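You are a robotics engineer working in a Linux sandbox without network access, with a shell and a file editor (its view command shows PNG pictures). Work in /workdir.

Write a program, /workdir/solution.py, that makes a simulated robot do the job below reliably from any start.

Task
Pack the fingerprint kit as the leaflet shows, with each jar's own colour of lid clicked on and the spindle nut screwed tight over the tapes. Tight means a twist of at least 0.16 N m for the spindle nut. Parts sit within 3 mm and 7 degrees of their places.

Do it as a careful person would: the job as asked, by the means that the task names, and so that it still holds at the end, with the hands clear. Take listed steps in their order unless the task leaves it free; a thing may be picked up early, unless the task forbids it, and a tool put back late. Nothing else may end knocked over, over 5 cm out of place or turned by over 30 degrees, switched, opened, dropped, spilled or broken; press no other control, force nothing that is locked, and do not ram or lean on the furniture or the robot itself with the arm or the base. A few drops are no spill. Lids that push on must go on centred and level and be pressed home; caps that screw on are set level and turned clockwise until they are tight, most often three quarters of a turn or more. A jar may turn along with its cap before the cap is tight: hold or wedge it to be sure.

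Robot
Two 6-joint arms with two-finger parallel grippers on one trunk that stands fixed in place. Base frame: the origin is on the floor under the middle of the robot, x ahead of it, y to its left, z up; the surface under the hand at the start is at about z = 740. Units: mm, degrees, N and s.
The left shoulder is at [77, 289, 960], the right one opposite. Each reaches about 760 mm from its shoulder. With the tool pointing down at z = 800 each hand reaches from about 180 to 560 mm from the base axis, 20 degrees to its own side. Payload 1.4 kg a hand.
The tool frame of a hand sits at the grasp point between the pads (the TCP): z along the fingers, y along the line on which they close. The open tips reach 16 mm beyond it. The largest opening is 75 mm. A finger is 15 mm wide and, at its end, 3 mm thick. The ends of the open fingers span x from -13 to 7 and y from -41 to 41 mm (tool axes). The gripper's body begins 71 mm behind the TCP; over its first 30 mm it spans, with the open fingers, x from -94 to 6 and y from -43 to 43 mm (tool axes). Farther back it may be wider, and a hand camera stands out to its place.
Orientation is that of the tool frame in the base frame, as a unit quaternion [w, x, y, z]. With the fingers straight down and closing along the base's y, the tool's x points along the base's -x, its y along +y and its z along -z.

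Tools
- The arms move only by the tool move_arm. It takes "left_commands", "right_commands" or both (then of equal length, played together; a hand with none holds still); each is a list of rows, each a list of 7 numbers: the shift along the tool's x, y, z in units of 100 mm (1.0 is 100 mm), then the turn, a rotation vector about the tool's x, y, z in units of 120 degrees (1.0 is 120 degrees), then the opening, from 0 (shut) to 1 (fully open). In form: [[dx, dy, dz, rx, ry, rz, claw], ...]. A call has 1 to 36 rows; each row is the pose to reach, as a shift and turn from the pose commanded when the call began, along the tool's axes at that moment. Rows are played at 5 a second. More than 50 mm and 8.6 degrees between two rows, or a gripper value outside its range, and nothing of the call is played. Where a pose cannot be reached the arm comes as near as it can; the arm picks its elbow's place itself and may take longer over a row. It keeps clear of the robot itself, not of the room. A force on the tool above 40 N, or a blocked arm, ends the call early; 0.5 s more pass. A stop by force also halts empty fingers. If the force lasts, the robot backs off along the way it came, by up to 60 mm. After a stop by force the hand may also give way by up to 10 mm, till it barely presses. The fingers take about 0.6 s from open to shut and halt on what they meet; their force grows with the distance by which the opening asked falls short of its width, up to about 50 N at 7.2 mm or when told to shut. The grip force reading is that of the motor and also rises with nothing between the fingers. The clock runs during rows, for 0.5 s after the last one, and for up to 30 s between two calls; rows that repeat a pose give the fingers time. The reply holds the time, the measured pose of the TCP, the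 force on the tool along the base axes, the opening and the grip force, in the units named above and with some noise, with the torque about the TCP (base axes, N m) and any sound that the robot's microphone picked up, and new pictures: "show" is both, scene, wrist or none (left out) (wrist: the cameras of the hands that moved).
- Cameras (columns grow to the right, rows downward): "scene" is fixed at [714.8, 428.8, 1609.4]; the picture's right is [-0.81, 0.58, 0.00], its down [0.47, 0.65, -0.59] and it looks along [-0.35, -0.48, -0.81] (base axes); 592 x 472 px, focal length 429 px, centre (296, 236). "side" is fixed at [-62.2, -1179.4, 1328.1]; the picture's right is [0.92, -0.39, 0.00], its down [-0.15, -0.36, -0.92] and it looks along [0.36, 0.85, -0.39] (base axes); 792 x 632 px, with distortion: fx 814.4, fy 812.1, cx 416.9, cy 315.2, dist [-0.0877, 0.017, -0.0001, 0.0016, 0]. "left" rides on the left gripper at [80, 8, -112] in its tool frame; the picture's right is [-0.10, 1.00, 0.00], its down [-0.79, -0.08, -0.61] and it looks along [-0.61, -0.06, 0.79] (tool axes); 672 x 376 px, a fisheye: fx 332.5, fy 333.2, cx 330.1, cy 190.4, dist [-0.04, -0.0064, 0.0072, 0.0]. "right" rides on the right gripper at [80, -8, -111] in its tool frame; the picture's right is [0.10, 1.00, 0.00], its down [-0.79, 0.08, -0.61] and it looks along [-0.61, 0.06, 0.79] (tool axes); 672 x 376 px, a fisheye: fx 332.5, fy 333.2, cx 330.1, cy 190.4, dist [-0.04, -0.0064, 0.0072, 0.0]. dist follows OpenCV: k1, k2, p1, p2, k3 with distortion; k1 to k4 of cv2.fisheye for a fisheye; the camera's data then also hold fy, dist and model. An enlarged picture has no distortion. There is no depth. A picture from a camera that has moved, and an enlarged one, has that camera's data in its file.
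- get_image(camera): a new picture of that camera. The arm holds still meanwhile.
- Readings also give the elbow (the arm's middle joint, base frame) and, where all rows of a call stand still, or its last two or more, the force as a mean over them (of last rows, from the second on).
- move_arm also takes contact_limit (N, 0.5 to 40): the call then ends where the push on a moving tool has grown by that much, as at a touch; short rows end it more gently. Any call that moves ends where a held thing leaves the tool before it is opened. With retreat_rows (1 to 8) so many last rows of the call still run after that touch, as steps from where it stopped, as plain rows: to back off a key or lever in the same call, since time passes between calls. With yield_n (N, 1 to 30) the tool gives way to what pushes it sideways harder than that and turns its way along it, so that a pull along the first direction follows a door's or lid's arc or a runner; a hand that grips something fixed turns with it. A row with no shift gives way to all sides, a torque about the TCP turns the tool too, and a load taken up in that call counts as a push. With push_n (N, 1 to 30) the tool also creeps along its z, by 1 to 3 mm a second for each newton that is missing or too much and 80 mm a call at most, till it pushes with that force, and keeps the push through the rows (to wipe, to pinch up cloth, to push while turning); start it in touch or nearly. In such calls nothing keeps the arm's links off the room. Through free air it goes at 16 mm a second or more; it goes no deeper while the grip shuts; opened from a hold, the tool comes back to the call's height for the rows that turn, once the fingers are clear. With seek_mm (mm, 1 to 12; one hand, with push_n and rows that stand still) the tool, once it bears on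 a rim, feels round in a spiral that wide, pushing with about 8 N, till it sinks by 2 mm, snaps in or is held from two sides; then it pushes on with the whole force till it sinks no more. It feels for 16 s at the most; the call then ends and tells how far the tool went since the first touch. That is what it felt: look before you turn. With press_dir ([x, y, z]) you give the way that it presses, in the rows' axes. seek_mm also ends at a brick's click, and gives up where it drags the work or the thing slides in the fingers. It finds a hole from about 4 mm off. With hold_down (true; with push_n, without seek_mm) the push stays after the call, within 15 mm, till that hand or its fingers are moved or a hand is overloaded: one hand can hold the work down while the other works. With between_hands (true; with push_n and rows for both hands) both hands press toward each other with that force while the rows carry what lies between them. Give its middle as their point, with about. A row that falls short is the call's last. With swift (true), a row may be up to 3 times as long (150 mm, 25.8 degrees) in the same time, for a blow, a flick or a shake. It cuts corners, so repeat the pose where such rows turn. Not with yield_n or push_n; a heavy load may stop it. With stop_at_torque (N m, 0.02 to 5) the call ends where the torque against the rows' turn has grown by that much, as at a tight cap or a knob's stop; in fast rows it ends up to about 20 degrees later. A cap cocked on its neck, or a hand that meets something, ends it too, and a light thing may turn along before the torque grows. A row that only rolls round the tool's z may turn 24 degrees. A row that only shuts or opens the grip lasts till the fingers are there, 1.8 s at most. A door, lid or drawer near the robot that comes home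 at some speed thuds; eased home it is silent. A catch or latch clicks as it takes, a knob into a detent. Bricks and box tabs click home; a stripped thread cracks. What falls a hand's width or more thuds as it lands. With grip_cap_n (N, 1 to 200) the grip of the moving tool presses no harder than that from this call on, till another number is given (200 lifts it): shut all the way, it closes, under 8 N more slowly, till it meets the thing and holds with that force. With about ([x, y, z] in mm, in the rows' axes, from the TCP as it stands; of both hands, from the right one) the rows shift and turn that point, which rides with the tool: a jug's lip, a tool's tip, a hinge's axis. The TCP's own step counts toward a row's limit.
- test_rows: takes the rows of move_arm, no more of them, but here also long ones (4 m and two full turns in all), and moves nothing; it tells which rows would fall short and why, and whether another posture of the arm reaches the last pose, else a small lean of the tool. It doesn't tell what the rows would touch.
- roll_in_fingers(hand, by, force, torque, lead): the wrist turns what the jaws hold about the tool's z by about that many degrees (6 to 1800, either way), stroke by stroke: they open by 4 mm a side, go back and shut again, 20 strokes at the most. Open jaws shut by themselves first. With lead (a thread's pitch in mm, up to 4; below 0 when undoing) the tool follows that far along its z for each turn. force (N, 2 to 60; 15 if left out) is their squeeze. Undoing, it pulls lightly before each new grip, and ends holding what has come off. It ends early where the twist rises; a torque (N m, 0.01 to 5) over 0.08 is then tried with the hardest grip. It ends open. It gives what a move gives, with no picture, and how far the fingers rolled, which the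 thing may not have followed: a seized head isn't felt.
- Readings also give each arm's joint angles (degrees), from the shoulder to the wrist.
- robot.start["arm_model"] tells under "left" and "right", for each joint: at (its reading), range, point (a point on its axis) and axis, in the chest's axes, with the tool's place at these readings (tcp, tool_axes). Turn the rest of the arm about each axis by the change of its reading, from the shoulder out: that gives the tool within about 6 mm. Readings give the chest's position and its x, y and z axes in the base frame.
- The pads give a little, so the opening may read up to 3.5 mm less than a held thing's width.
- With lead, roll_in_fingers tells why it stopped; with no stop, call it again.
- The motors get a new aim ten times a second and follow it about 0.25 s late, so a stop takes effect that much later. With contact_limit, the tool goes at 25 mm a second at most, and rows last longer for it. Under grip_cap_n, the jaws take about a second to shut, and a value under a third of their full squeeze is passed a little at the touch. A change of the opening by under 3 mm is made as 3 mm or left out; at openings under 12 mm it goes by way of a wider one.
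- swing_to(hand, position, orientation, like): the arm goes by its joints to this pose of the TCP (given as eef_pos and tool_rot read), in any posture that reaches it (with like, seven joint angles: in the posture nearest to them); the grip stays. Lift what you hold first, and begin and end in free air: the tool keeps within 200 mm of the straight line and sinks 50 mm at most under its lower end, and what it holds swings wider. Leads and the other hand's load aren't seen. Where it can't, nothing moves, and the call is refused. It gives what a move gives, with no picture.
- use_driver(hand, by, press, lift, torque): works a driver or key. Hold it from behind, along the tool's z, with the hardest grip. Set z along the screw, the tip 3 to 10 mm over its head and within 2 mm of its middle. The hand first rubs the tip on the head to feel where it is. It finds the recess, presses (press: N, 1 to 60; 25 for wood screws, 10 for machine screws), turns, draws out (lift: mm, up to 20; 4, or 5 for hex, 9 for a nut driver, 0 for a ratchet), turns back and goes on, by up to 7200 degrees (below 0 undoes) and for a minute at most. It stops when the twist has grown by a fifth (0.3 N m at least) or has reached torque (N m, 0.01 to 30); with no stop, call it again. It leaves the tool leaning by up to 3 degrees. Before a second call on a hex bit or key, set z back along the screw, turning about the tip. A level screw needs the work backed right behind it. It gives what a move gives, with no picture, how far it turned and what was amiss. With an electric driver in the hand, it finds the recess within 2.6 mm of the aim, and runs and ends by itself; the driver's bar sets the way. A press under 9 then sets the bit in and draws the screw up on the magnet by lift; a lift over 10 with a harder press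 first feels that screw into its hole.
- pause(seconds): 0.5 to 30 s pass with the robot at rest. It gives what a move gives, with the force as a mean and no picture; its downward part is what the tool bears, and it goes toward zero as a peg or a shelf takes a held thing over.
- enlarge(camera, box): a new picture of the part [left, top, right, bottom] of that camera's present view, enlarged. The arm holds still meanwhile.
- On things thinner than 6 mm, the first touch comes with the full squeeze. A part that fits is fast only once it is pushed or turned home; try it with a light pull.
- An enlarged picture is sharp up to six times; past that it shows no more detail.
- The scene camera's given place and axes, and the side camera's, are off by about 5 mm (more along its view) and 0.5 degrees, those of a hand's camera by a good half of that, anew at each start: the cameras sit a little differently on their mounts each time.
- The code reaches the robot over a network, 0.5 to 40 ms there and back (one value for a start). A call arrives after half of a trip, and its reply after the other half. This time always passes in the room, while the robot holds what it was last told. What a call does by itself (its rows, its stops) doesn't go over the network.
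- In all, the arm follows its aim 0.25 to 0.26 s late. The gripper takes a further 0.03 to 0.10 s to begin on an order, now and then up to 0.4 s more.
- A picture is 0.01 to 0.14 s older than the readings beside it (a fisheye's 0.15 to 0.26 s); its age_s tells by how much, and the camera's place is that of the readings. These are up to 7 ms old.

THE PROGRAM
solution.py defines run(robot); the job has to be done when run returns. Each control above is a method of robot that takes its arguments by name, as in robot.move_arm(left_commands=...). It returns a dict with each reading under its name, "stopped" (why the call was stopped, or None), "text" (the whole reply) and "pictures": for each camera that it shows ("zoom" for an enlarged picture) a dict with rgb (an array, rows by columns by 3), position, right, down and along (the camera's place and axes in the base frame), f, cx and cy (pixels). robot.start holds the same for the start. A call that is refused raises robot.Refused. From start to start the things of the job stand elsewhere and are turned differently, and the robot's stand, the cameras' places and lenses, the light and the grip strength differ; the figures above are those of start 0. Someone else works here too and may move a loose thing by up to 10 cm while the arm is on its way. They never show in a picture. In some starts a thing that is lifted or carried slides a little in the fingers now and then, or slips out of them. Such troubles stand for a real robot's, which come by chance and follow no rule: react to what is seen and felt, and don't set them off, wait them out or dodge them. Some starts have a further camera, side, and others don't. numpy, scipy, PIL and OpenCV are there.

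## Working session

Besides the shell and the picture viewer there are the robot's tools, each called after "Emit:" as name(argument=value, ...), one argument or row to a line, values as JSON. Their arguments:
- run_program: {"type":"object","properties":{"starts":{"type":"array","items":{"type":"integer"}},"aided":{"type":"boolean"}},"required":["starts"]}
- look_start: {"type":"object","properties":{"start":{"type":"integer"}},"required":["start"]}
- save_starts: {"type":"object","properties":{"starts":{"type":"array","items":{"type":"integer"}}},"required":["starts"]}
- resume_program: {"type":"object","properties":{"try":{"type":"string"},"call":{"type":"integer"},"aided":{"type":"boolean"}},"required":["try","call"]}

Start 0 reads:
clock: 0.0
left_eef_pos: [318.3, 101.2, 974.1]
left_tool_rot: [0.002, 0.005, 1.0, -0.005]
left_force: [0.2, -0.1, -0.8]
left_ft_torque: [-0.03, 0.02, -0.06]
left_gripper_width: 75.1
left_gripper_force: 0.1
left_joint angles: [33.1, 19.4, 0.0, 83.1, 77.0, 89.5, 32.5]
left_elbow: [150.0, 241.0, 1209.2]
right_eef_pos: [325.1, -224.5, 973.6]
right_tool_rot: [0.003, -0.004, 1.0, 0.004]
right_force: [-0.2, -1.0, -0.8]
right_ft_torque: [0.02, -0.01, -0.01]
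right_gripper_width: 75.1
right_gripper_force: 0.0
right_joint angles: [13.6, 9.7, 0.0, 95.4, 74.4, 89.6, 13.1]
right_elbow: [123.0, -284.7, 1220.1]
chest position: [0.0, -0.1, 960.1]
chest axes: [[1.0, -0.0004, 0.0], [0.0004, 1.0, 0.0], [0.0, 0.0, 1.0]]
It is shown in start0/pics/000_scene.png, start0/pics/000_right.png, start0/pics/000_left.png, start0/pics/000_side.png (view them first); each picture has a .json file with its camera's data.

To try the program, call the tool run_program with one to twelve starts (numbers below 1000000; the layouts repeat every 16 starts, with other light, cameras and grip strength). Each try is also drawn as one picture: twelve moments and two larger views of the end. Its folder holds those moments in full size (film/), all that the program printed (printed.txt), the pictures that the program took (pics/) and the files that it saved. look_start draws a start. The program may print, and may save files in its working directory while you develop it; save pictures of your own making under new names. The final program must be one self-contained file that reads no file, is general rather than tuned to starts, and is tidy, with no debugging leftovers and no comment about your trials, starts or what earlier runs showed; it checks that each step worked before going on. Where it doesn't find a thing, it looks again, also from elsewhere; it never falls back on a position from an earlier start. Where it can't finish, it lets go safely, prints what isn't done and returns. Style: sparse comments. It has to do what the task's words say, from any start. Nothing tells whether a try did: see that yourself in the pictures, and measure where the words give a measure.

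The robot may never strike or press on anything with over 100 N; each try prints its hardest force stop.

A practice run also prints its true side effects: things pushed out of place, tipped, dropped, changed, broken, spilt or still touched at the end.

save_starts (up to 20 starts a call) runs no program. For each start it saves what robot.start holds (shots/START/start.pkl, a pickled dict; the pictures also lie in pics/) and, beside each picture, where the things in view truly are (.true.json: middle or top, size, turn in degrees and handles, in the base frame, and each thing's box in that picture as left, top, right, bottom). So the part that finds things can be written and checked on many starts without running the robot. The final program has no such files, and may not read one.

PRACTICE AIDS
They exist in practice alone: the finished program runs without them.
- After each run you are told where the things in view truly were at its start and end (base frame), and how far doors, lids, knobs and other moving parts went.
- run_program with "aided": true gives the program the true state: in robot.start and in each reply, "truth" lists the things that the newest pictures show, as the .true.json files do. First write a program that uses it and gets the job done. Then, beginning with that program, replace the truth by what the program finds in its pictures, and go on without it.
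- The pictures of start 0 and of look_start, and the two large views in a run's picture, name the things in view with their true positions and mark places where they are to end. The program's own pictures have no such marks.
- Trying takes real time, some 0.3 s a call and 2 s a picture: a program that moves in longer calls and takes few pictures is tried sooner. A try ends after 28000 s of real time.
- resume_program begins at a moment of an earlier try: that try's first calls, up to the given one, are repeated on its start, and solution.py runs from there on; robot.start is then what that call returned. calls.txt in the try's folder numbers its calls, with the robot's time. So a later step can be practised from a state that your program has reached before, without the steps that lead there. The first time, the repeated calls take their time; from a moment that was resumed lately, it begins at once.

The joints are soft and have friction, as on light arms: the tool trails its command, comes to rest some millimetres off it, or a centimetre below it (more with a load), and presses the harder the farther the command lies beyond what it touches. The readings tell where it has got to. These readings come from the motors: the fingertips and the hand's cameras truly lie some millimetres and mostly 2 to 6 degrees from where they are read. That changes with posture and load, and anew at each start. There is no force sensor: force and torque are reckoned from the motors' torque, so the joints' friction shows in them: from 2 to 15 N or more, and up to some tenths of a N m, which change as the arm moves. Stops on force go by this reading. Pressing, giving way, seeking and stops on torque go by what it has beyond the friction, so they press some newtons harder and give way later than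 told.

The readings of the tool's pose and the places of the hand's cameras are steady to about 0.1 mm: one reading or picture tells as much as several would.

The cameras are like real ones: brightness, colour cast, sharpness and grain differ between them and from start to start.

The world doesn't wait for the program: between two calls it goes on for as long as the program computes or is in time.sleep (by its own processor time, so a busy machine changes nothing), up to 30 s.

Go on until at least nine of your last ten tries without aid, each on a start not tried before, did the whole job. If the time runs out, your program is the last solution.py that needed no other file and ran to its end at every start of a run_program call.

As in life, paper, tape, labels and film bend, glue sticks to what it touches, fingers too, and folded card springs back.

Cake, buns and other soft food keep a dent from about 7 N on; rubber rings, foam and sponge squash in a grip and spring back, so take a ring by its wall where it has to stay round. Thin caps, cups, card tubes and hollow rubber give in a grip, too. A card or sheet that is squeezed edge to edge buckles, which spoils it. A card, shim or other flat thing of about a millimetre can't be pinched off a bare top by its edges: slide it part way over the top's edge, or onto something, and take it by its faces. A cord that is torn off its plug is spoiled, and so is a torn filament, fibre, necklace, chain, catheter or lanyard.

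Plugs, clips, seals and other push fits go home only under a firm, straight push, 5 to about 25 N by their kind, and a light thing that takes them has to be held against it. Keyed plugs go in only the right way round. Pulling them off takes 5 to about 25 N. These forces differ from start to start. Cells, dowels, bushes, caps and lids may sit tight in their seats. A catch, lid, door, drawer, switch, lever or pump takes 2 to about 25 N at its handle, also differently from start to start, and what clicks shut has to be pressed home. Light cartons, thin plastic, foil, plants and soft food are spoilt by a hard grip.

```bash
cd /workdir; ls -laR . | head -50; cat start0/pics/*.json; nproc; free -g; python3 -c "import cv2, scipy, numpy; print(cv2.__version__, scipy.__version__, numpy.__version__)"; pip list 2>/dev/null
```

```text
.:
total 16
drwxr-xr-x  4 agent agent 4096 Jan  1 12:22 .
drwxr-xr-x 22 root  root  4096 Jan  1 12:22 ..
drwxr-xr-x  2 agent agent 4096 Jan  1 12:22 pics
drwxr-xr-x  3 agent agent 4096 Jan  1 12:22 start0

./pics:
total 8
drwxr-xr-x 2 agent agent 4096 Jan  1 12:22 .
drwxr-xr-x 4 agent agent 4096 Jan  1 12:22 ..

./start0:
total 12
drwxr-xr-x 3 agent agent 4096 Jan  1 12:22 .
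drwxr-xr-x 4 agent agent 4096 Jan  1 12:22 ..
drwxr-xr-x 2 agent agent 4096 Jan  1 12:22 pics

./start0/pics:
total 1840
drwxr-xr-x 2 agent agent   4096 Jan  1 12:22 .
drwxr-xr-x 3 agent agent   4096 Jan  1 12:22 ..
-rw-r--r-- 1 agent agent    267 Jan  1  1970 000_left.json
-rw-r--r-- 1 agent agent 325288 Jan  1  1970 000_left.png
-rw-r--r-- 1 agent agent    267 Jan  1  1970 000_right.json
-rw-r--r-- 1 agent agent 377408 Jan  1  1970 000_right.png
-rw-r--r-- 1 agent agent    195 Jan  1  1970 000_scene.json
-rw-r--r-- 1 agent agent 468269 Jan  1  1970 000_scene.png
-rw-r--r-- 1 agent agent    275 Jan  1  1970 000_side.json
-rw-r--r-- 1 agent agent 676770 Jan  1  1970 000_side.png
{"position": [237.5, 110.9, 1084.7], "right": [0.108, 0.9941, -0.0105], "down": [0.7845, -0.0787, 0.615], "along": [0.6106, -0.0747, -0.7884], "f": 332.5, "cx": 330.1, "cy": 190.4, "fy": 333.2, "dist": [-0.04, -0.0064, 0.0072, 0.0], "model": "fisheye", "age_s": 0.22}{"position": [244.0, -233.0, 1085.5], "right": [-0.1063, 0.9943, 0.008], "down": [0.7827, 0.0787, 0.6175], "along": [0.6133, 0.0719, -0.7866], "f": 332.5, "cx": 330.1, "cy": 190.4, "fy": 333.2, "dist": [-0.04, -0.0064, 0.0072, 0.0], "model": "fisheye", "age_s": 0.19}{"position": [714.8, 428.8, 1609.4], "right": [-0.813, 0.5823, 0.0], "down": [0.4688, 0.6546, -0.5931], "along": [-0.3454, -0.4822, -0.8051], "f": 429.4, "cx": 296.0, "cy": 236.0, "age_s": 0.044}{"position": [-62.2, -1179.4, 1328.1], "right": [0.9207, -0.3903, 0.0], "down": [-0.1535, -0.362, -0.9195], "along": [0.3589, 0.8465, -0.3932], "f": 814.4, "cx": 416.9, "cy": 315.2, "fy": 812.1, "dist": [-0.0877, 0.017, -0.0001, 0.0016, 0], "model": "radial", "age_s": 0.034}2
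               total        used        free      shared  buff/cache   available
Mem:               3           0           3           0           0           3
Swap:              0           0           0
4.12.0 1.16.1 2.3.5
```

View /workdir/start0/pics/000_scene.png

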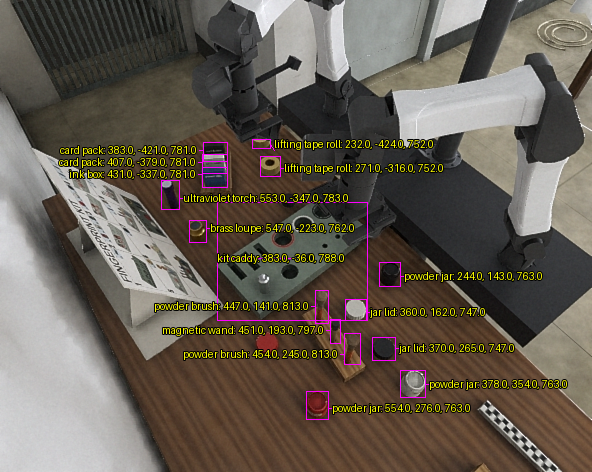

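View /workdir/start0/pics/000_right.png

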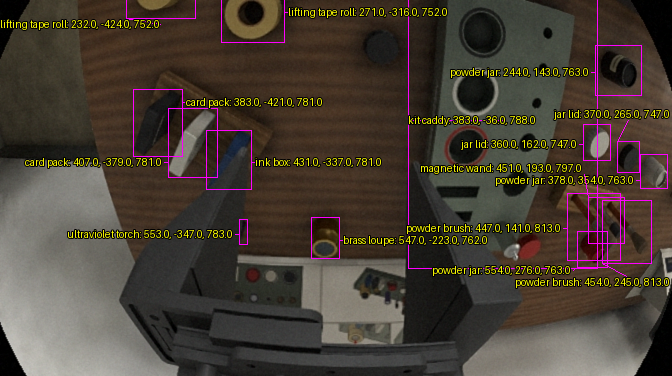

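View /workdir/start0/pics/000_left.png

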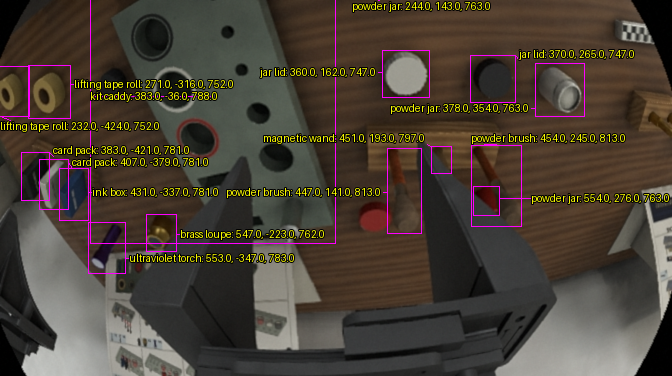

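View /workdir/start0/pics/000_side.png

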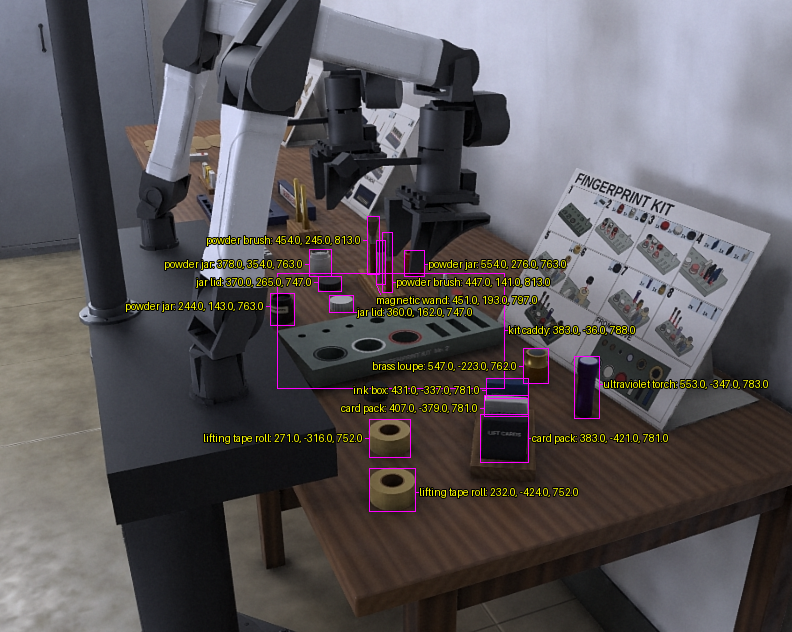

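Emit:
save_starts(
  starts=[0,1,2,3,4,5,6,7,8,9,10,11,12,13,14,15],
)

```text
shots/0: start.pkl, pics/000_scene.true.json, pics/000_right.true.json, pics/000_left.true.json, pics/000_side.true.json
shots/1: start.pkl, pics/000_scene.true.json, pics/000_right.true.json, pics/000_left.true.json, pics/000_side.true.json
shots/2: start.pkl, pics/000_scene.true.json, pics/000_right.true.json, pics/000_left.true.json, pics/000_side.true.json
shots/3: start.pkl, pics/000_scene.true.json, pics/000_right.true.json, pics/000_left.true.json, pics/000_side.true.json
shots/4: start.pkl, pics/000_scene.true.json, pics/000_right.true.json, pics/000_left.true.json, pics/000_side.true.json
shots/5: start.pkl, pics/000_scene.true.json, pics/000_right.true.json, pics/000_left.true.json, pics/000_side.true.json
shots/6: start.pkl, pics/000_scene.true.json, pics/000_right.true.json, pics/000_left.true.json, pics/000_side.true.json
shots/7: start.pkl, pics/000_scene.true.json, pics/000_right.true.json, pics/000_left.true.json, pics/000_side.true.json
shots/8: start.pkl, pics/000_scene.true.json, pics/000_right.true.json, pics/000_left.true.json, pics/000_side.true.json
shots/9: start.pkl, pics/000_scene.true.json, pics/000_right.true.json, pics/000_left.true.json, pics/000_side.true.json
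shots/10: start.pkl, pics/000_scene.true.json, pics/000_right.true.json, pics/000_left.true.json, pics/000_side.true.json
shots/11: start.pkl, pics/000_scene.true.json, pics/000_right.true.json, pics/000_left.true.json, pics/000_side.true.json
shots/12: start.pkl, pics/000_scene.true.json, pics/000_right.true.json, pics/000_left.true.json, pics/000_side.true.json
shots/13: start.pkl, pics/000_scene.true.json, pics/000_right.true.json, pics/000_left.true.json, pics/000_side.true.json
shots/14: start.pkl, pics/000_scene.true.json, pics/000_right.true.json, pics/000_left.true.json, pics/000_side.true.json
shots/15: start.pkl, pics/000_scene.true.json, pics/000_right.true.json, pics/000_left.true.json, pics/000_side.true.json
```

Emit:
look_start(
  start=1,
)

```text
clock: 0.0
left_eef_pos: [257.9, 468.4, 972.5]
left_tool_rot: [-0.005, -0.005, 1.0, 0.001]
left_force: [0.5, -0.2, 0.2]
left_ft_torque: [-0.01, 0.01, -0.02]
left_gripper_width: 75.0
left_gripper_force: 0.1
left_joint angles: [-34.8, 5.4, 0.0, 100.8, 74.3, 90.4, -34.2]
left_elbow: [97.1, 324.9, 1223.0]
right_eef_pos: [264.5, -458.8, 1027.3]
right_tool_rot: [-0.002, 0.005, 1.0, -0.003]
right_force: [-0.2, 0.0, 0.2]
right_ft_torque: [-0.04, 0.03, -0.04]
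right_gripper_width: 75.0
right_gripper_force: 0.1
right_joint angles: [-32.4, 5.9, 0.0, 87.6, 86.5, 90.4, -31.9]
right_elbow: [99.9, -324.9, 1223.0]
chest position: [0.1, 0.0, 960.0]
chest axes: [[1.0, -0.0004, 0.0], [0.0004, 1.0, 0.0], [0.0, 0.0, 1.0]]
pictures: runs/002_start1/pics/000_scene.png, runs/002_start1/pics/000_right.png, runs/002_start1/pics/000_left.png, runs/002_start1/pics/000_side.png
```

```bash
cd /workdir; ls -R shots/0 runs; cat shots/0/pics/000_scene.true.json; echo; python3 -c "
import pickle
s=pickle.load(open('shots/0/start.pkl','rb'))
for k,v in s.items():
    if k=='pictures':
        for c,p in v.items(): print(c,{kk:(vv.shape if hasattr(vv,'shape') else vv) for kk,vv in p.items()})
    else: print(k,':',v)
"
```

```text
runs:
002_start1

runs/002_start1:
pics

runs/002_start1/pics:
000_left.json
000_left.png
000_right.json
000_right.png
000_scene.json
000_scene.png
000_side.json
000_side.png

shots/0:
pics
start.pkl

shots/0/pics:
000_left.json
000_left.png
000_left.true.json
000_right.json
000_right.png
000_right.true.json
000_scene.json
000_scene.png
000_scene.true.json
000_side.json
000_side.png
000_side.true.json
{"time_s": 0.0, "things": [{"name": "kit caddy", "centre": [383.0, -36.0, 788.0], "size": [340.0, 160.0, 96.0], "yaw": 5.0, "tilt": 0, "foot_top_z": [740.0, 836.0], "box": [217, 202, 367, 320]}, {"name": "powder jar", "centre": [244.0, 143.0, 763.0], "size": [42.0, 42.0, 46.0], "yaw": -52.0, "tilt": 0, "foot_top_z": [740.0, 786.0], "box": [379, 262, 400, 286]}, {"name": "powder jar", "centre": [378.0, 354.0, 763.0], "size": [42.0, 42.0, 46.0], "yaw": -165.0, "tilt": 0, "foot_top_z": [740.0, 786.0], "box": [400, 370, 425, 397]}, {"name": "powder jar", "centre": [554.0, 276.0, 763.0], "size": [42.0, 42.0, 46.0], "yaw": 99.0, "tilt":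 0, "foot_top_z": [740.0, 786.0], "box": [306, 391, 328, 419]}, {"name": "powder brush", "centre": [454.0, 245.0, 813.0], "size": [24.0, 24.0, 134.0], "yaw": -94.0, "tilt": 0, "foot_top_z": [746.0, 880.0], "box": [344, 333, 360, 364]}, {"name": "powder brush", "centre": [447.0, 141.0, 813.0], "size": [24.0, 24.0, 134.0], "yaw": -94.0, "tilt": 0, "foot_top_z": [746.0, 880.0], "box": [315, 290, 328, 323]}, {"name": "magnetic wand", "centre": [451.0, 193.0, 797.0], "size": [16.0, 16.0, 102.0], "yaw": -94.0, "tilt": 0, "foot_top_z": [746.0, 848.0], "box": [330, 319, 340, 343]}, {"name": "card pack", "centre": [407.0, -379.0, 781.0], "size": [16.0, 56.0, 66.0], "yaw": -120.0, "tilt": 0, "foot_top_z": [748.0, 814.0], "box": [202, 154, 227, 173]}, {"name": "card pack", "centre": [383.0, -421.0, 781.0], "size": [16.0, 56.0, 66.0], "yaw": -120.0, "tilt": 0, "foot_top_z": [748.0, 814.0], "box": [203, 142, 227, 161]}, {"name": "ink box", "centre": [431.0, -337.0, 781.0], "size": [16.0, 56.0, 66.0], "yaw": -120.0, "tilt": 0, "foot_top_z": [748.0, 814.0], "box": [202, 167, 227, 187]}, {"name": "ultraviolet torch", "centre": [553.0, -347.0, 783.0], "size": [29.0, 29.0, 86.0], "yaw": 137.0, "tilt": 0, "foot_top_z": [740.0, 826.0], "box": [161, 180, 179, 209]}, {"name": "brass loupe", "centre": [547.0, -223.0, 762.0], "size": [38.0, 38.0, 44.0], "yaw": -136.0, "tilt": 0, "foot_top_z": [740.0, 784.0], "box": [189, 220, 206, 242]}, {"name": "lifting tape roll", "centre": [271.0, -316.0, 752.0], "size": [54.0, 54.0, 24.0], "yaw": 0.0, "tilt": 0, "foot_top_z": [740.0, 764.0], "box": [260, 156, 280, 176]}, {"name": "lifting tape roll", "centre": [232.0, -424.0, 752.0], "size": [54.0, 54.0, 24.0], "yaw": -110.0, "tilt": 0, "foot_top_z": [740.0, 764.0], "box": [252, 139, 270, 148]}, {"name": "jar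 lid", "centre": [370.0, 265.0, 747.0], "size": [44.0, 44.0, 15.0], "yaw": 87.0, "tilt": 0, "foot_top_z": [740.0, 755.0], "box": [372, 337, 395, 360]}, {"name": "jar lid", "centre": [360.0, 162.0, 747.0], "size": [44.0, 44.0, 15.0], "yaw": -32.0, "tilt": 0, "foot_top_z": [740.0, 755.0], "box": [345, 299, 366, 320]}]}
stopped : None
text : clock: 0.0
left_eef_pos: [318.3, 101.2, 974.1]
left_tool_rot: [0.002, 0.005, 1.0, -0.005]
left_force: [0.2, -0.1, -0.8]
left_ft_torque: [-0.03, 0.02, -0.06]
left_gripper_width: 75.1
left_gripper_force: 0.1
left_joint angles: [33.1, 19.4, 0.0, 83.1, 77.0, 89.5, 32.5]
left_elbow: [150.0, 241.0, 1209.2]
right_eef_pos: [325.1, -224.5, 973.6]
right_tool_rot: [0.003, -0.004, 1.0, 0.004]
right_force: [-0.2, -1.0, -0.8]
right_ft_torque: [0.02, -0.01, -0.01]
right_gripper_width: 75.1
right_gripper_force: 0.0
right_joint angles: [13.6, 9.7, 0.0, 95.4, 74.4, 89.6, 13.1]
right_elbow: [123.0, -284.7, 1220.1]
chest position: [0.0, -0.1, 960.1]
chest axes: [[1.0, -0.0004, 0.0], [0.0004, 1.0, 0.0], [0.0, 0.0, 1.0]]
clock : 0.0
left_eef_pos : [318.3, 101.2, 974.1]
left_tool_rot : [0.002, 0.005, 1.0, -0.005]
left_force : [0.2, -0.1, -0.8]
left_ft_torque : [-0.03, 0.02, -0.06]
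left_gripper_width : 75.1
left_gripper_force : 0.1
left_joint angles : [33.1, 19.4, 0.0, 83.1, 77.0, 89.5, 32.5]
left_elbow : [150.0, 241.0, 1209.2]
right_eef_pos : [325.1, -224.5, 973.6]
right_tool_rot : [0.003, -0.004, 1.0, 0.004]
right_force : [-0.2, -1.0, -0.8]
right_ft_torque : [0.02, -0.01, -0.01]
right_gripper_width : 75.1
right_gripper_force : 0.0
right_joint angles : [13.6, 9.7, 0.0, 95.4, 74.4, 89.6, 13.1]
right_elbow : [123.0, -284.7, 1220.1]
chest position : [0.0, -0.1, 960.1]
chest axes : [[1.0, -0.0004, 0.0], [0.0004, 1.0, 0.0], [0.0, 0.0, 1.0]]
scene {'position': (3,), 'right': (3,), 'down': (3,), 'along': (3,), 'f': 429.4, 'cx': 296.0, 'cy': 236.0, 'age_s': 0.044, 'rgb': (472, 592, 3)}
right {'position': (3,), 'right': (3,), 'down': (3,), 'along': (3,), 'f': 332.5, 'cx': 330.1, 'cy': 190.4, 'fy': 333.2, 'dist': (4,), 'model': 'fisheye', 'age_s': 0.19, 'rgb': (376, 672, 3)}
left {'position': (3,), 'right': (3,), 'down': (3,), 'along': (3,), 'f': 332.5, 'cx': 330.1, 'cy': 190.4, 'fy': 333.2, 'dist': (4,), 'model': 'fisheye', 'age_s': 0.22, 'rgb': (376, 672, 3)}
side {'position': (3,), 'right': (3,), 'down': (3,), 'along': (3,), 'f': 814.4, 'cx': 416.9, 'cy': 315.2, 'fy': 812.1, 'dist': (5,), 'model': 'radial', 'age_s': 0.034, 'rgb': (632, 792, 3)}
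arm_model : {'left': {'at': [33.14, 19.42, 0.0, 83.12, 76.97, 89.54, 32.54], 'range': [[-148.0, 173.0], [-88.0, 118.0], [0.0, 0.0], [2.0, 175.0], [-88.0, 88.0], [2.0, 178.0], [-118.0, 118.0]], 'point': [[60.0, 300.0, -40.9], [76.7, 289.0, 0.0], [76.7, 289.0, 0.0], [150.2, 241.1, 249.0], [361.4, 103.2, 254.4], [395.0, 81.3, 180.7], [362.0, 102.5, 145.1]], 'axis': [[0.0, 0.0, -1.0], [0.5466, 0.8374, 0.0], [0.0, 0.0, 0.0], [0.5466, 0.8374, 0.0], [0.5466, 0.8374, 0.0], [0.8373, -0.5466, 0.0085], [-0.0028, 0.0114, 0.9999]], 'slides': [False, False, False, False, False, False, False], 'tcp': [318.4, 101.5, 14.0], 'tool_axes': [[-0.9999, 0.0104, -0.0029], [0.0105, 0.9999, -0.0113], [0.0028, -0.0114, -0.9999]]}, 'right': {'at': [13.62, 9.72, 0.0, 95.39, 74.44, 89.63, 13.13], 'range': [[-148.0, 173.0], [-88.0, 118.0], [0.0, 0.0], [2.0, 175.0], [-88.0, 88.0], [2.0, 178.0], [-118.0, 118.0]], 'point': [[60.0, -300.0, -40.9], [79.4, -295.3, 0.0], [79.4, -295.3, 0.0], [122.8, -284.8, 260.2], [367.8, -225.4, 254.3], [406.8, -216.0, 180.6], [368.6, -225.0, 145.0]], 'axis': [[0.0, 0.0, 1.0], [-0.2355, 0.9719, 0.0], [0.0, 0.0, 0.0], [-0.2355, 0.9719, 0.0], [-0.2355, 0.9719, 0.0], [-0.9718, -0.2355, -0.0077], [0.006, 0.0082, -0.9999]], 'slides': [False, False, False, False, False, False, False], 'tcp': [325.4, -224.3, 13.7], 'tool_axes': [[-0.9999, -0.0087, -0.0061], [-0.0087, 0.9999, 0.0081], [0.006, 0.0082, -0.9999]]}}
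```

View /workdir/runs/002_start1/pics/000_scene.png

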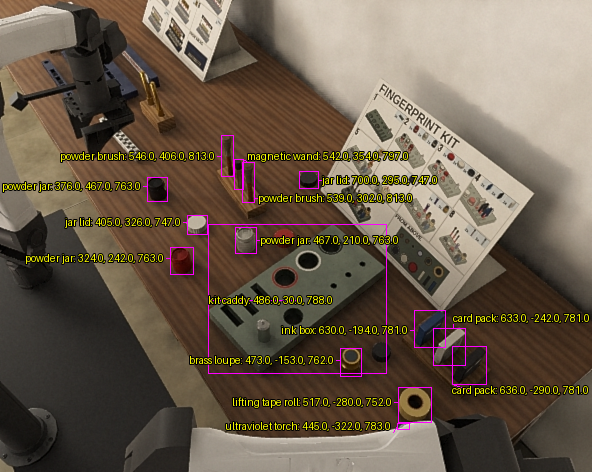

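View /workdir/runs/002_start1/pics/000_side.png

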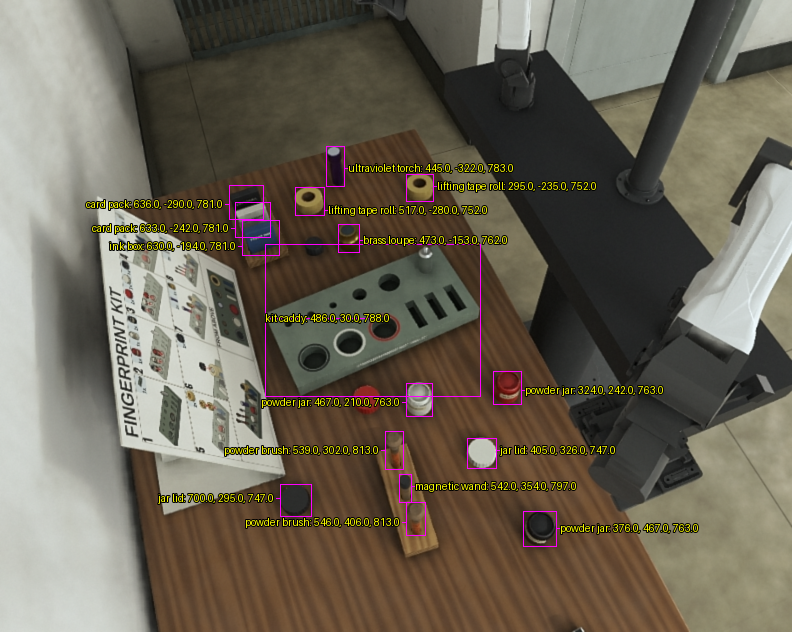

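```bash
cd /workdir; mkdir -p v; cat > mont.py <<'E'
import cv2,numpy as np,sys,pickle
def mont(ims,cols,w=None):
    h=max(i.shape[0] for i in ims); w=max(i.shape[1] for i in ims)
    rows=(len(ims)+cols-1)//cols
    o=np.zeros((rows*h,cols*w,3),np.uint8)
    for k,i in enumerate(ims):
        o[(k//cols)*h:(k//cols)*h+i.shape[0],(k%cols)*w:(k%cols)*w+i.shape[1]]=i
    return o
if __name__=='__main__':
  for g in range(4):
    ims=[]
    for s in range(g*4,g*4+4):
        st=pickle.load(open(f'shots/{s}/start.pkl','rb'))
        im=st['pictures']['scene']['rgb'][:,:,::-1].copy()
        cv2.putText(im,str(s),(10,30),0,1,(0,255,255),2)
        ims.append(im)
        print(s,list(st['pictures']),st['pictures']['scene']['position'],st['pictures']['scene']['rgb'].shape,st['pictures']['scene']['f'],st['pictures']['scene'].get('model'),st['left_eef_pos'],st['right_eef_pos'],st['chest position'])
    cv2.imwrite(f'v/scene{g}.png',mont(ims,2))
E
python3 mont.py
```

```text
0 ['scene', 'right', 'left', 'side'] [ 714.8  428.8 1609.4] (472, 592, 3) 429.4 None [318.3, 101.2, 974.1] [325.1, -224.5, 973.6] [0.0, -0.1, 960.1]
1 ['scene', 'right', 'left', 'side'] [ 128.  -477.1 1699.9] (472, 592, 3) 543.6 None [257.9, 468.4, 972.5] [264.5, -458.8, 1027.3] [0.1, 0.0, 960.0]
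2 ['scene', 'right', 'left', 'side'] [ 710.   728.1 1941.5] (472, 592, 3) 648.4 None [290.8, 411.1, 968.3] [365.5, -214.5, 970.1] [0.0, -0.1, 959.9]
3 ['scene', 'right', 'left', 'side'] [ 509.1  635.3 1559. ] (472, 592, 3) 434.9 None [301.2, 388.0, 969.2] [315.4, -239.1, 1021.3] [0.0, -0.1, 960.0]
4 ['scene', 'right', 'left', 'side'] [ 752.4  896.8 1862.6] (472, 592, 3) 606.3 None [319.3, 100.2, 973.5] [337.5, -205.9, 973.5] [0.0, -0.1, 960.0]
5 ['scene', 'right', 'left', 'side'] [ 672.1 -612.7 1576.8] (472, 592, 3) 430.3 None [254.5, 471.9, 1001.2] [300.9, -145.0, 1014.9] [0.0, -0.1, 959.8]
6 ['scene', 'right', 'left', 'side'] [ 542.3  785.1 1405.4] (472, 592, 3) 471.5 None [265.2, 65.4, 970.4] [286.0, -172.2, 1026.7] [-0.0, -0.1, 959.9]
7 ['scene', 'right', 'left', 'side'] [-229.5 -845.5 2337.6] (472, 592, 3) 648.4 None [278.3, 429.9, 1003.9] [292.6, -160.6, 1019.4] [-0.0, -0.1, 959.8]
8 ['scene', 'right', 'left', 'side'] [  531.1 -1031.7  1783.5] (472, 592, 3) 611.9 None [306.2, 134.0, 973.8] [311.9, -119.3, 973.9] [-0.1, 0.2, 960.0]
9 ['scene', 'right', 'left', 'side'] [   6.7  669.6 2033.5] (472, 592, 3) 648.4 None [277.7, 434.9, 992.0] [239.1, -483.8, 998.6] [-0.0, 0.0, 959.9]
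10 ['scene', 'right', 'left', 'side'] [ 702.5 -524.7 1628. ] (472, 592, 3) 558.8 None [297.8, 259.8, 973.5] [269.8, -50.2, 973.4] [-0.3, 0.0, 960.0]
11 ['scene', 'right', 'left', 'side'] [  15.2 -441.9 1699.5] (472, 592, 3) 432.3 None [263.1, 452.9, 993.2] [302.1, -142.4, 973.7] [-0.1, 0.1, 960.1]
12 ['scene', 'right', 'left', 'side'] [   43.  -1062.5  1697.6] (472, 592, 3) 626.2 None [291.7, 409.0, 967.9] [286.8, -171.6, 1003.7] [0.1, 0.0, 960.1]
13 ['scene', 'right', 'left', 'side'] [ 130.8  566.3 1766.2] (472, 592, 3) 556.9 None [318.6, 236.2, 969.4] [280.5, -431.9, 993.8] [-0.1, -0.2, 960.0]
14 ['scene', 'right', 'left', 'side'] [ 777.2  631.6 1467.4] (472, 592, 3) 463.2 None [280.1, 433.4, 967.8] [318.3, -234.0, 969.7] [-0.0, 0.1, 960.0]
15 ['scene', 'right', 'left', 'side'] [ 649.5  506.7 1641.6] (472, 592, 3) 563.7 None [284.7, 419.8, 966.8] [312.3, -242.3, 969.8] [0.1, 0.1, 960.0]
```

```bash
cd /workdir; python3 -c "
import json,glob
for s in range(16):
    d={}
    for f in glob.glob(f'shots/{s}/pics/*.true.json'):
        for t in json.load(open(f))['things']:
            d[(t['name'],tuple(t['centre']))]=t
    print('---',s)
    print('; '.join(f\"{k[0]} {k[1][0]:.0f},{k[1][1]:.0f},{k[1][2]:.0f} y{d[k]['yaw']:.0f}\" for k in sorted(d)))
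"
```

```text
--- 0
brass loupe 547,-223,762 y-136; card pack 383,-421,781 y-120; card pack 407,-379,781 y-120; ink box 431,-337,781 y-120; jar lid 360,162,747 y-32; jar lid 370,265,747 y87; kit caddy 383,-36,788 y5; lifting tape roll 232,-424,752 y-110; lifting tape roll 271,-316,752 y0; magnetic wand 451,193,797 y-94; powder brush 447,141,813 y-94; powder brush 454,245,813 y-94; powder jar 244,143,763 y-52; powder jar 378,354,763 y-165; powder jar 554,276,763 y99; ultraviolet torch 553,-347,783 y137
--- 1
brass loupe 473,-153,762 y-148; card pack 633,-242,781 y-86; card pack 636,-290,781 y-86; ink box 630,-194,781 y-86; jar lid 405,326,747 y49; jar lid 700,295,747 y161; kit caddy 486,30,788 y-174; lifting tape roll 295,-235,752 y72; lifting tape roll 517,-280,752 y11; magnetic wand 542,354,797 y-94; powder brush 539,302,813 y-94; powder brush 546,406,813 y-94; powder jar 324,242,763 y-171; powder jar 376,467,763 y107; powder jar 467,210,763 y123; ultraviolet torch 445,-322,783 y72
--- 2
brass loupe 322,-279,762 y-85; card pack 551,-418,781 y-88; card pack 553,-466,781 y-88; ink box 550,-370,781 y-88; jar lid 295,241,747 y-149; jar lid 629,52,747 y-69; kit caddy 481,-86,788 y-87; lifting tape roll 452,-401,752 y12; lifting tape roll 661,-351,752 y177; magnetic wand 556,205,797 y-109; powder brush 538,156,813 y-109; powder brush 573,254,813 y-109; powder jar 310,-34,763 y-91; powder jar 332,50,763 y-22; powder jar 380,157,763 y69; ultraviolet torch 547,-546,783 y-129
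--- 3
brass loupe 196,-23,762 y154; card pack 343,-403,781 y-96; card pack 348,-355,781 y-96; ink box 353,-307,781 y-96; jar lid 471,365,747 y15; jar lid 533,164,747 y110; kit caddy 361,-88,788 y-88; lifting tape roll 312,-502,752 y-42; lifting tape roll 522,-390,752 y-91; magnetic wand 458,201,797 y-92; powder brush 457,149,813 y-92; powder brush 460,253,813 y-92; powder jar 225,144,763 y168; powder jar 317,145,763 y95; powder jar 329,274,763 y127; ultraviolet torch 470,-303,783 y-88
--- 4
brass loupe 257,-428,762 y-51; card pack 474,-322,781 y-79; card pack 483,-369,781 y-79; ink box 465,-274,781 y-79; jar lid 281,24,747 y48; jar lid 622,404,747 y101; kit caddy 445,-44,788 y98; lifting tape roll 274,-233,752 y83; lifting tape roll 440,-457,752 y-123; magnetic wand 481,240,797 y-97; powder brush 474,188,813 y-97; powder brush 488,291,813 y-97; powder jar 249,-54,763 y-11; powder jar 338,281,763 y-1; powder jar 375,360,763 y139; ultraviolet torch 321,-390,783 y47
--- 5
brass loupe 388,-370,762 y-27; card pack 523,-340,781 y-83; card pack 529,-387,781 y-83; ink box 517,-292,781 y-83; jar lid 308,236,747 y135; jar lid 610,356,747 y-153; kit caddy 553,1,788 y90; lifting tape roll 351,-44,752 y-6; lifting tape roll 417,-258,752 y94; magnetic wand 480,286,797 y-121; powder brush 453,242,813 y-121; powder brush 507,330,813 y-121; powder jar 336,464,763 y40; powder jar 371,307,763 y-6; powder jar 699,342,763 y39; ultraviolet torch 598,-213,783 y41
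--- 6
brass loupe 524,-111,762 y70; card pack 443,-341,781 y-120; card pack 467,-299,781 y-120; ink box 492,-258,781 y-120; jar lid 204,299,747 y15; jar lid 534,183,747 y-10; kit caddy 379,-19,788 y-86; lifting tape roll 203,-259,752 y31; lifting tape roll 229,-155,752 y-93; magnetic wand 372,282,797 y-94; powder brush 369,230,813 y-94; powder brush 376,334,813 y-94; powder jar 192,162,763 y1; powder jar 284,269,763 y175; powder jar 394,439,763 y25; ultraviolet torch 306,-456,783 y93
--- 7
brass loupe 430,-515,762 y173; card pack 471,-425,781 y-110; card pack 487,-380,781 y-110; ink box 503,-334,781 y-110; jar lid 252,152,747 y-136; jar lid 312,370,747 y52; kit caddy 375,-84,788 y97; lifting tape roll 255,-321,752 y133; lifting tape roll 353,-359,752 y-94; magnetic wand 449,203,797 y-87; powder brush 446,255,813 y-87; powder brush 452,151,813 y-87; powder jar 357,137,763 y109; powder jar 571,30,763 y86; powder jar 631,214,763 y151; ultraviolet torch 608,-523,783 y38
--- 8
brass loupe 194,-323,762 y-170; card pack 501,-339,781 y-84; card pack 506,-386,781 y-84; ink box 496,-291,781 y-84; jar lid 237,309,747 y154; jar lid 571,187,747 y-119; kit caddy 321,-46,788 y112; lifting tape roll 291,-375,752 y-163; lifting tape roll 525,-62,752 y-171; magnetic wand 419,264,797 y-109; powder brush 402,215,813 y-109; powder brush 435,313,813 y-109; powder jar 222,236,763 y-94; powder jar 360,482,763 y-57; powder jar 543,358,763 y111; ultraviolet torch 404,-438,783 y-130
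--- 9
brass loupe 644,-230,762 y-74; card pack 555,-388,781 y-90; card pack 555,-340,781 y-90; ink box 555,-292,781 y-90; jar lid 293,252,747 y33; jar lid 417,212,747 y-21; kit caddy 356,-18,788 y-90; lifting tape roll 341,-446,752 y156; lifting tape roll 545,-172,752 y99; magnetic wand 571,266,797 y-83; powder brush 565,318,813 y-83; powder brush 578,215,813 y-83; powder jar 473,401,763 y89; powder jar 594,66,763 y18; powder jar 636,437,763 y-166; ultraviolet torch 404,-307,783 y15
--- 10
brass loupe 383,-230,762 y-169; card pack 508,-227,781 y-92; card pack 510,-179,781 y-92; ink box 512,-131,781 y-92; jar lid 301,460,747 y-142; jar lid 550,291,747 y-90; kit caddy 421,106,788 y-173; lifting tape roll 249,-180,752 y114; lifting tape roll 267,-335,752 y-148; magnetic wand 460,336,797 y-93; powder brush 457,284,813 y-93; powder brush 462,388,813 y-93; powder jar 259,370,763 y-109; powder jar 296,258,763 y-179; powder jar 334,367,763 y-168; ultraviolet torch 434,-36,783 y19
--- 11
brass loupe 355,-410,762 y-128; card pack 449,-374,781 y-90; card pack 449,-326,781 y-90; ink box 449,-278,781 y-90; jar lid 261,335,747 y-148; jar lid 349,515,747 y-97; kit caddy 374,42,788 y92; lifting tape roll 233,-371,752 y-24; lifting tape roll 300,-248,752 y-79; magnetic wand 372,364,797 y-109; powder brush 355,315,813 y-109; powder brush 389,413,813 y-109; powder jar 245,130,763 y-97; powder jar 266,411,763 y127; powder jar 541,229,763 y156; ultraviolet torch 545,-303,783 y-146
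--- 12
brass loupe 434,-531,762 y105; card pack 498,-453,781 y-93; card pack 500,-405,781 y-93; ink box 502,-357,781 y-93; jar lid 283,254,747 y90; jar lid 429,171,747 y-84; kit caddy 500,-111,788 y-90; lifting tape roll 310,-379,752 y115; lifting tape roll 336,-260,752 y179; magnetic wand 608,192,797 y-74; powder brush 594,242,813 y-74; powder brush 622,142,813 y-74; powder jar 402,277,763 y12; powder jar 498,154,763 y-69; powder jar 641,55,763 y111; ultraviolet torch 340,-497,783 y-127
--- 13
brass loupe 388,-206,762 y69; card pack 543,-245,781 y-89; card pack 544,-293,781 y-89; ink box 542,-197,781 y-89; jar lid 477,446,747 y-119; jar lid 729,478,747 y79; kit caddy 529,61,788 y-98; lifting tape roll 343,-315,752 y63; lifting tape roll 367,-85,752 y120; magnetic wand 559,346,797 y-91; powder brush 558,294,813 y-91; powder brush 560,398,813 y-91; powder jar 367,243,763 y-78; powder jar 372,357,763 y43; powder jar 453,286,763 y-136; ultraviolet torch 393,-382,783 y-175
--- 14
brass loupe 542,-160,762 y-95; card pack 479,-401,781 y-81; card pack 487,-449,781 y-81; ink box 471,-354,781 y-81; jar lid 436,398,747 y137; jar lid 661,254,747 y-168; kit caddy 407,-65,788 y-86; lifting tape roll 247,-282,752 y86; lifting tape roll 302,-492,752 y-139; magnetic wand 495,210,797 y-90; powder brush 495,158,813 y-90; powder brush 495,262,813 y-90; powder jar 268,-43,763 y-11; powder jar 293,204,763 y49; powder jar 583,180,763 y176; ultraviolet torch 609,-363,783 y35
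--- 15
brass loupe 323,-294,762 y-76; card pack 471,-424,781 y-64; card pack 491,-467,781 y-64; ink box 450,-381,781 y-64; jar lid 229,280,747 y-158; jar lid 554,70,747 y131; kit caddy 385,-62,788 y-90; lifting tape roll 242,-241,752 y-74; lifting tape roll 524,-214,752 y65; magnetic wand 446,221,797 y-80; powder brush 437,272,813 y-80; powder brush 455,170,813 y-80; powder jar 220,146,763 y151; powder jar 355,224,763 y-68; powder jar 659,82,763 y175; ultraviolet torch 277,-361,783 y-78
```

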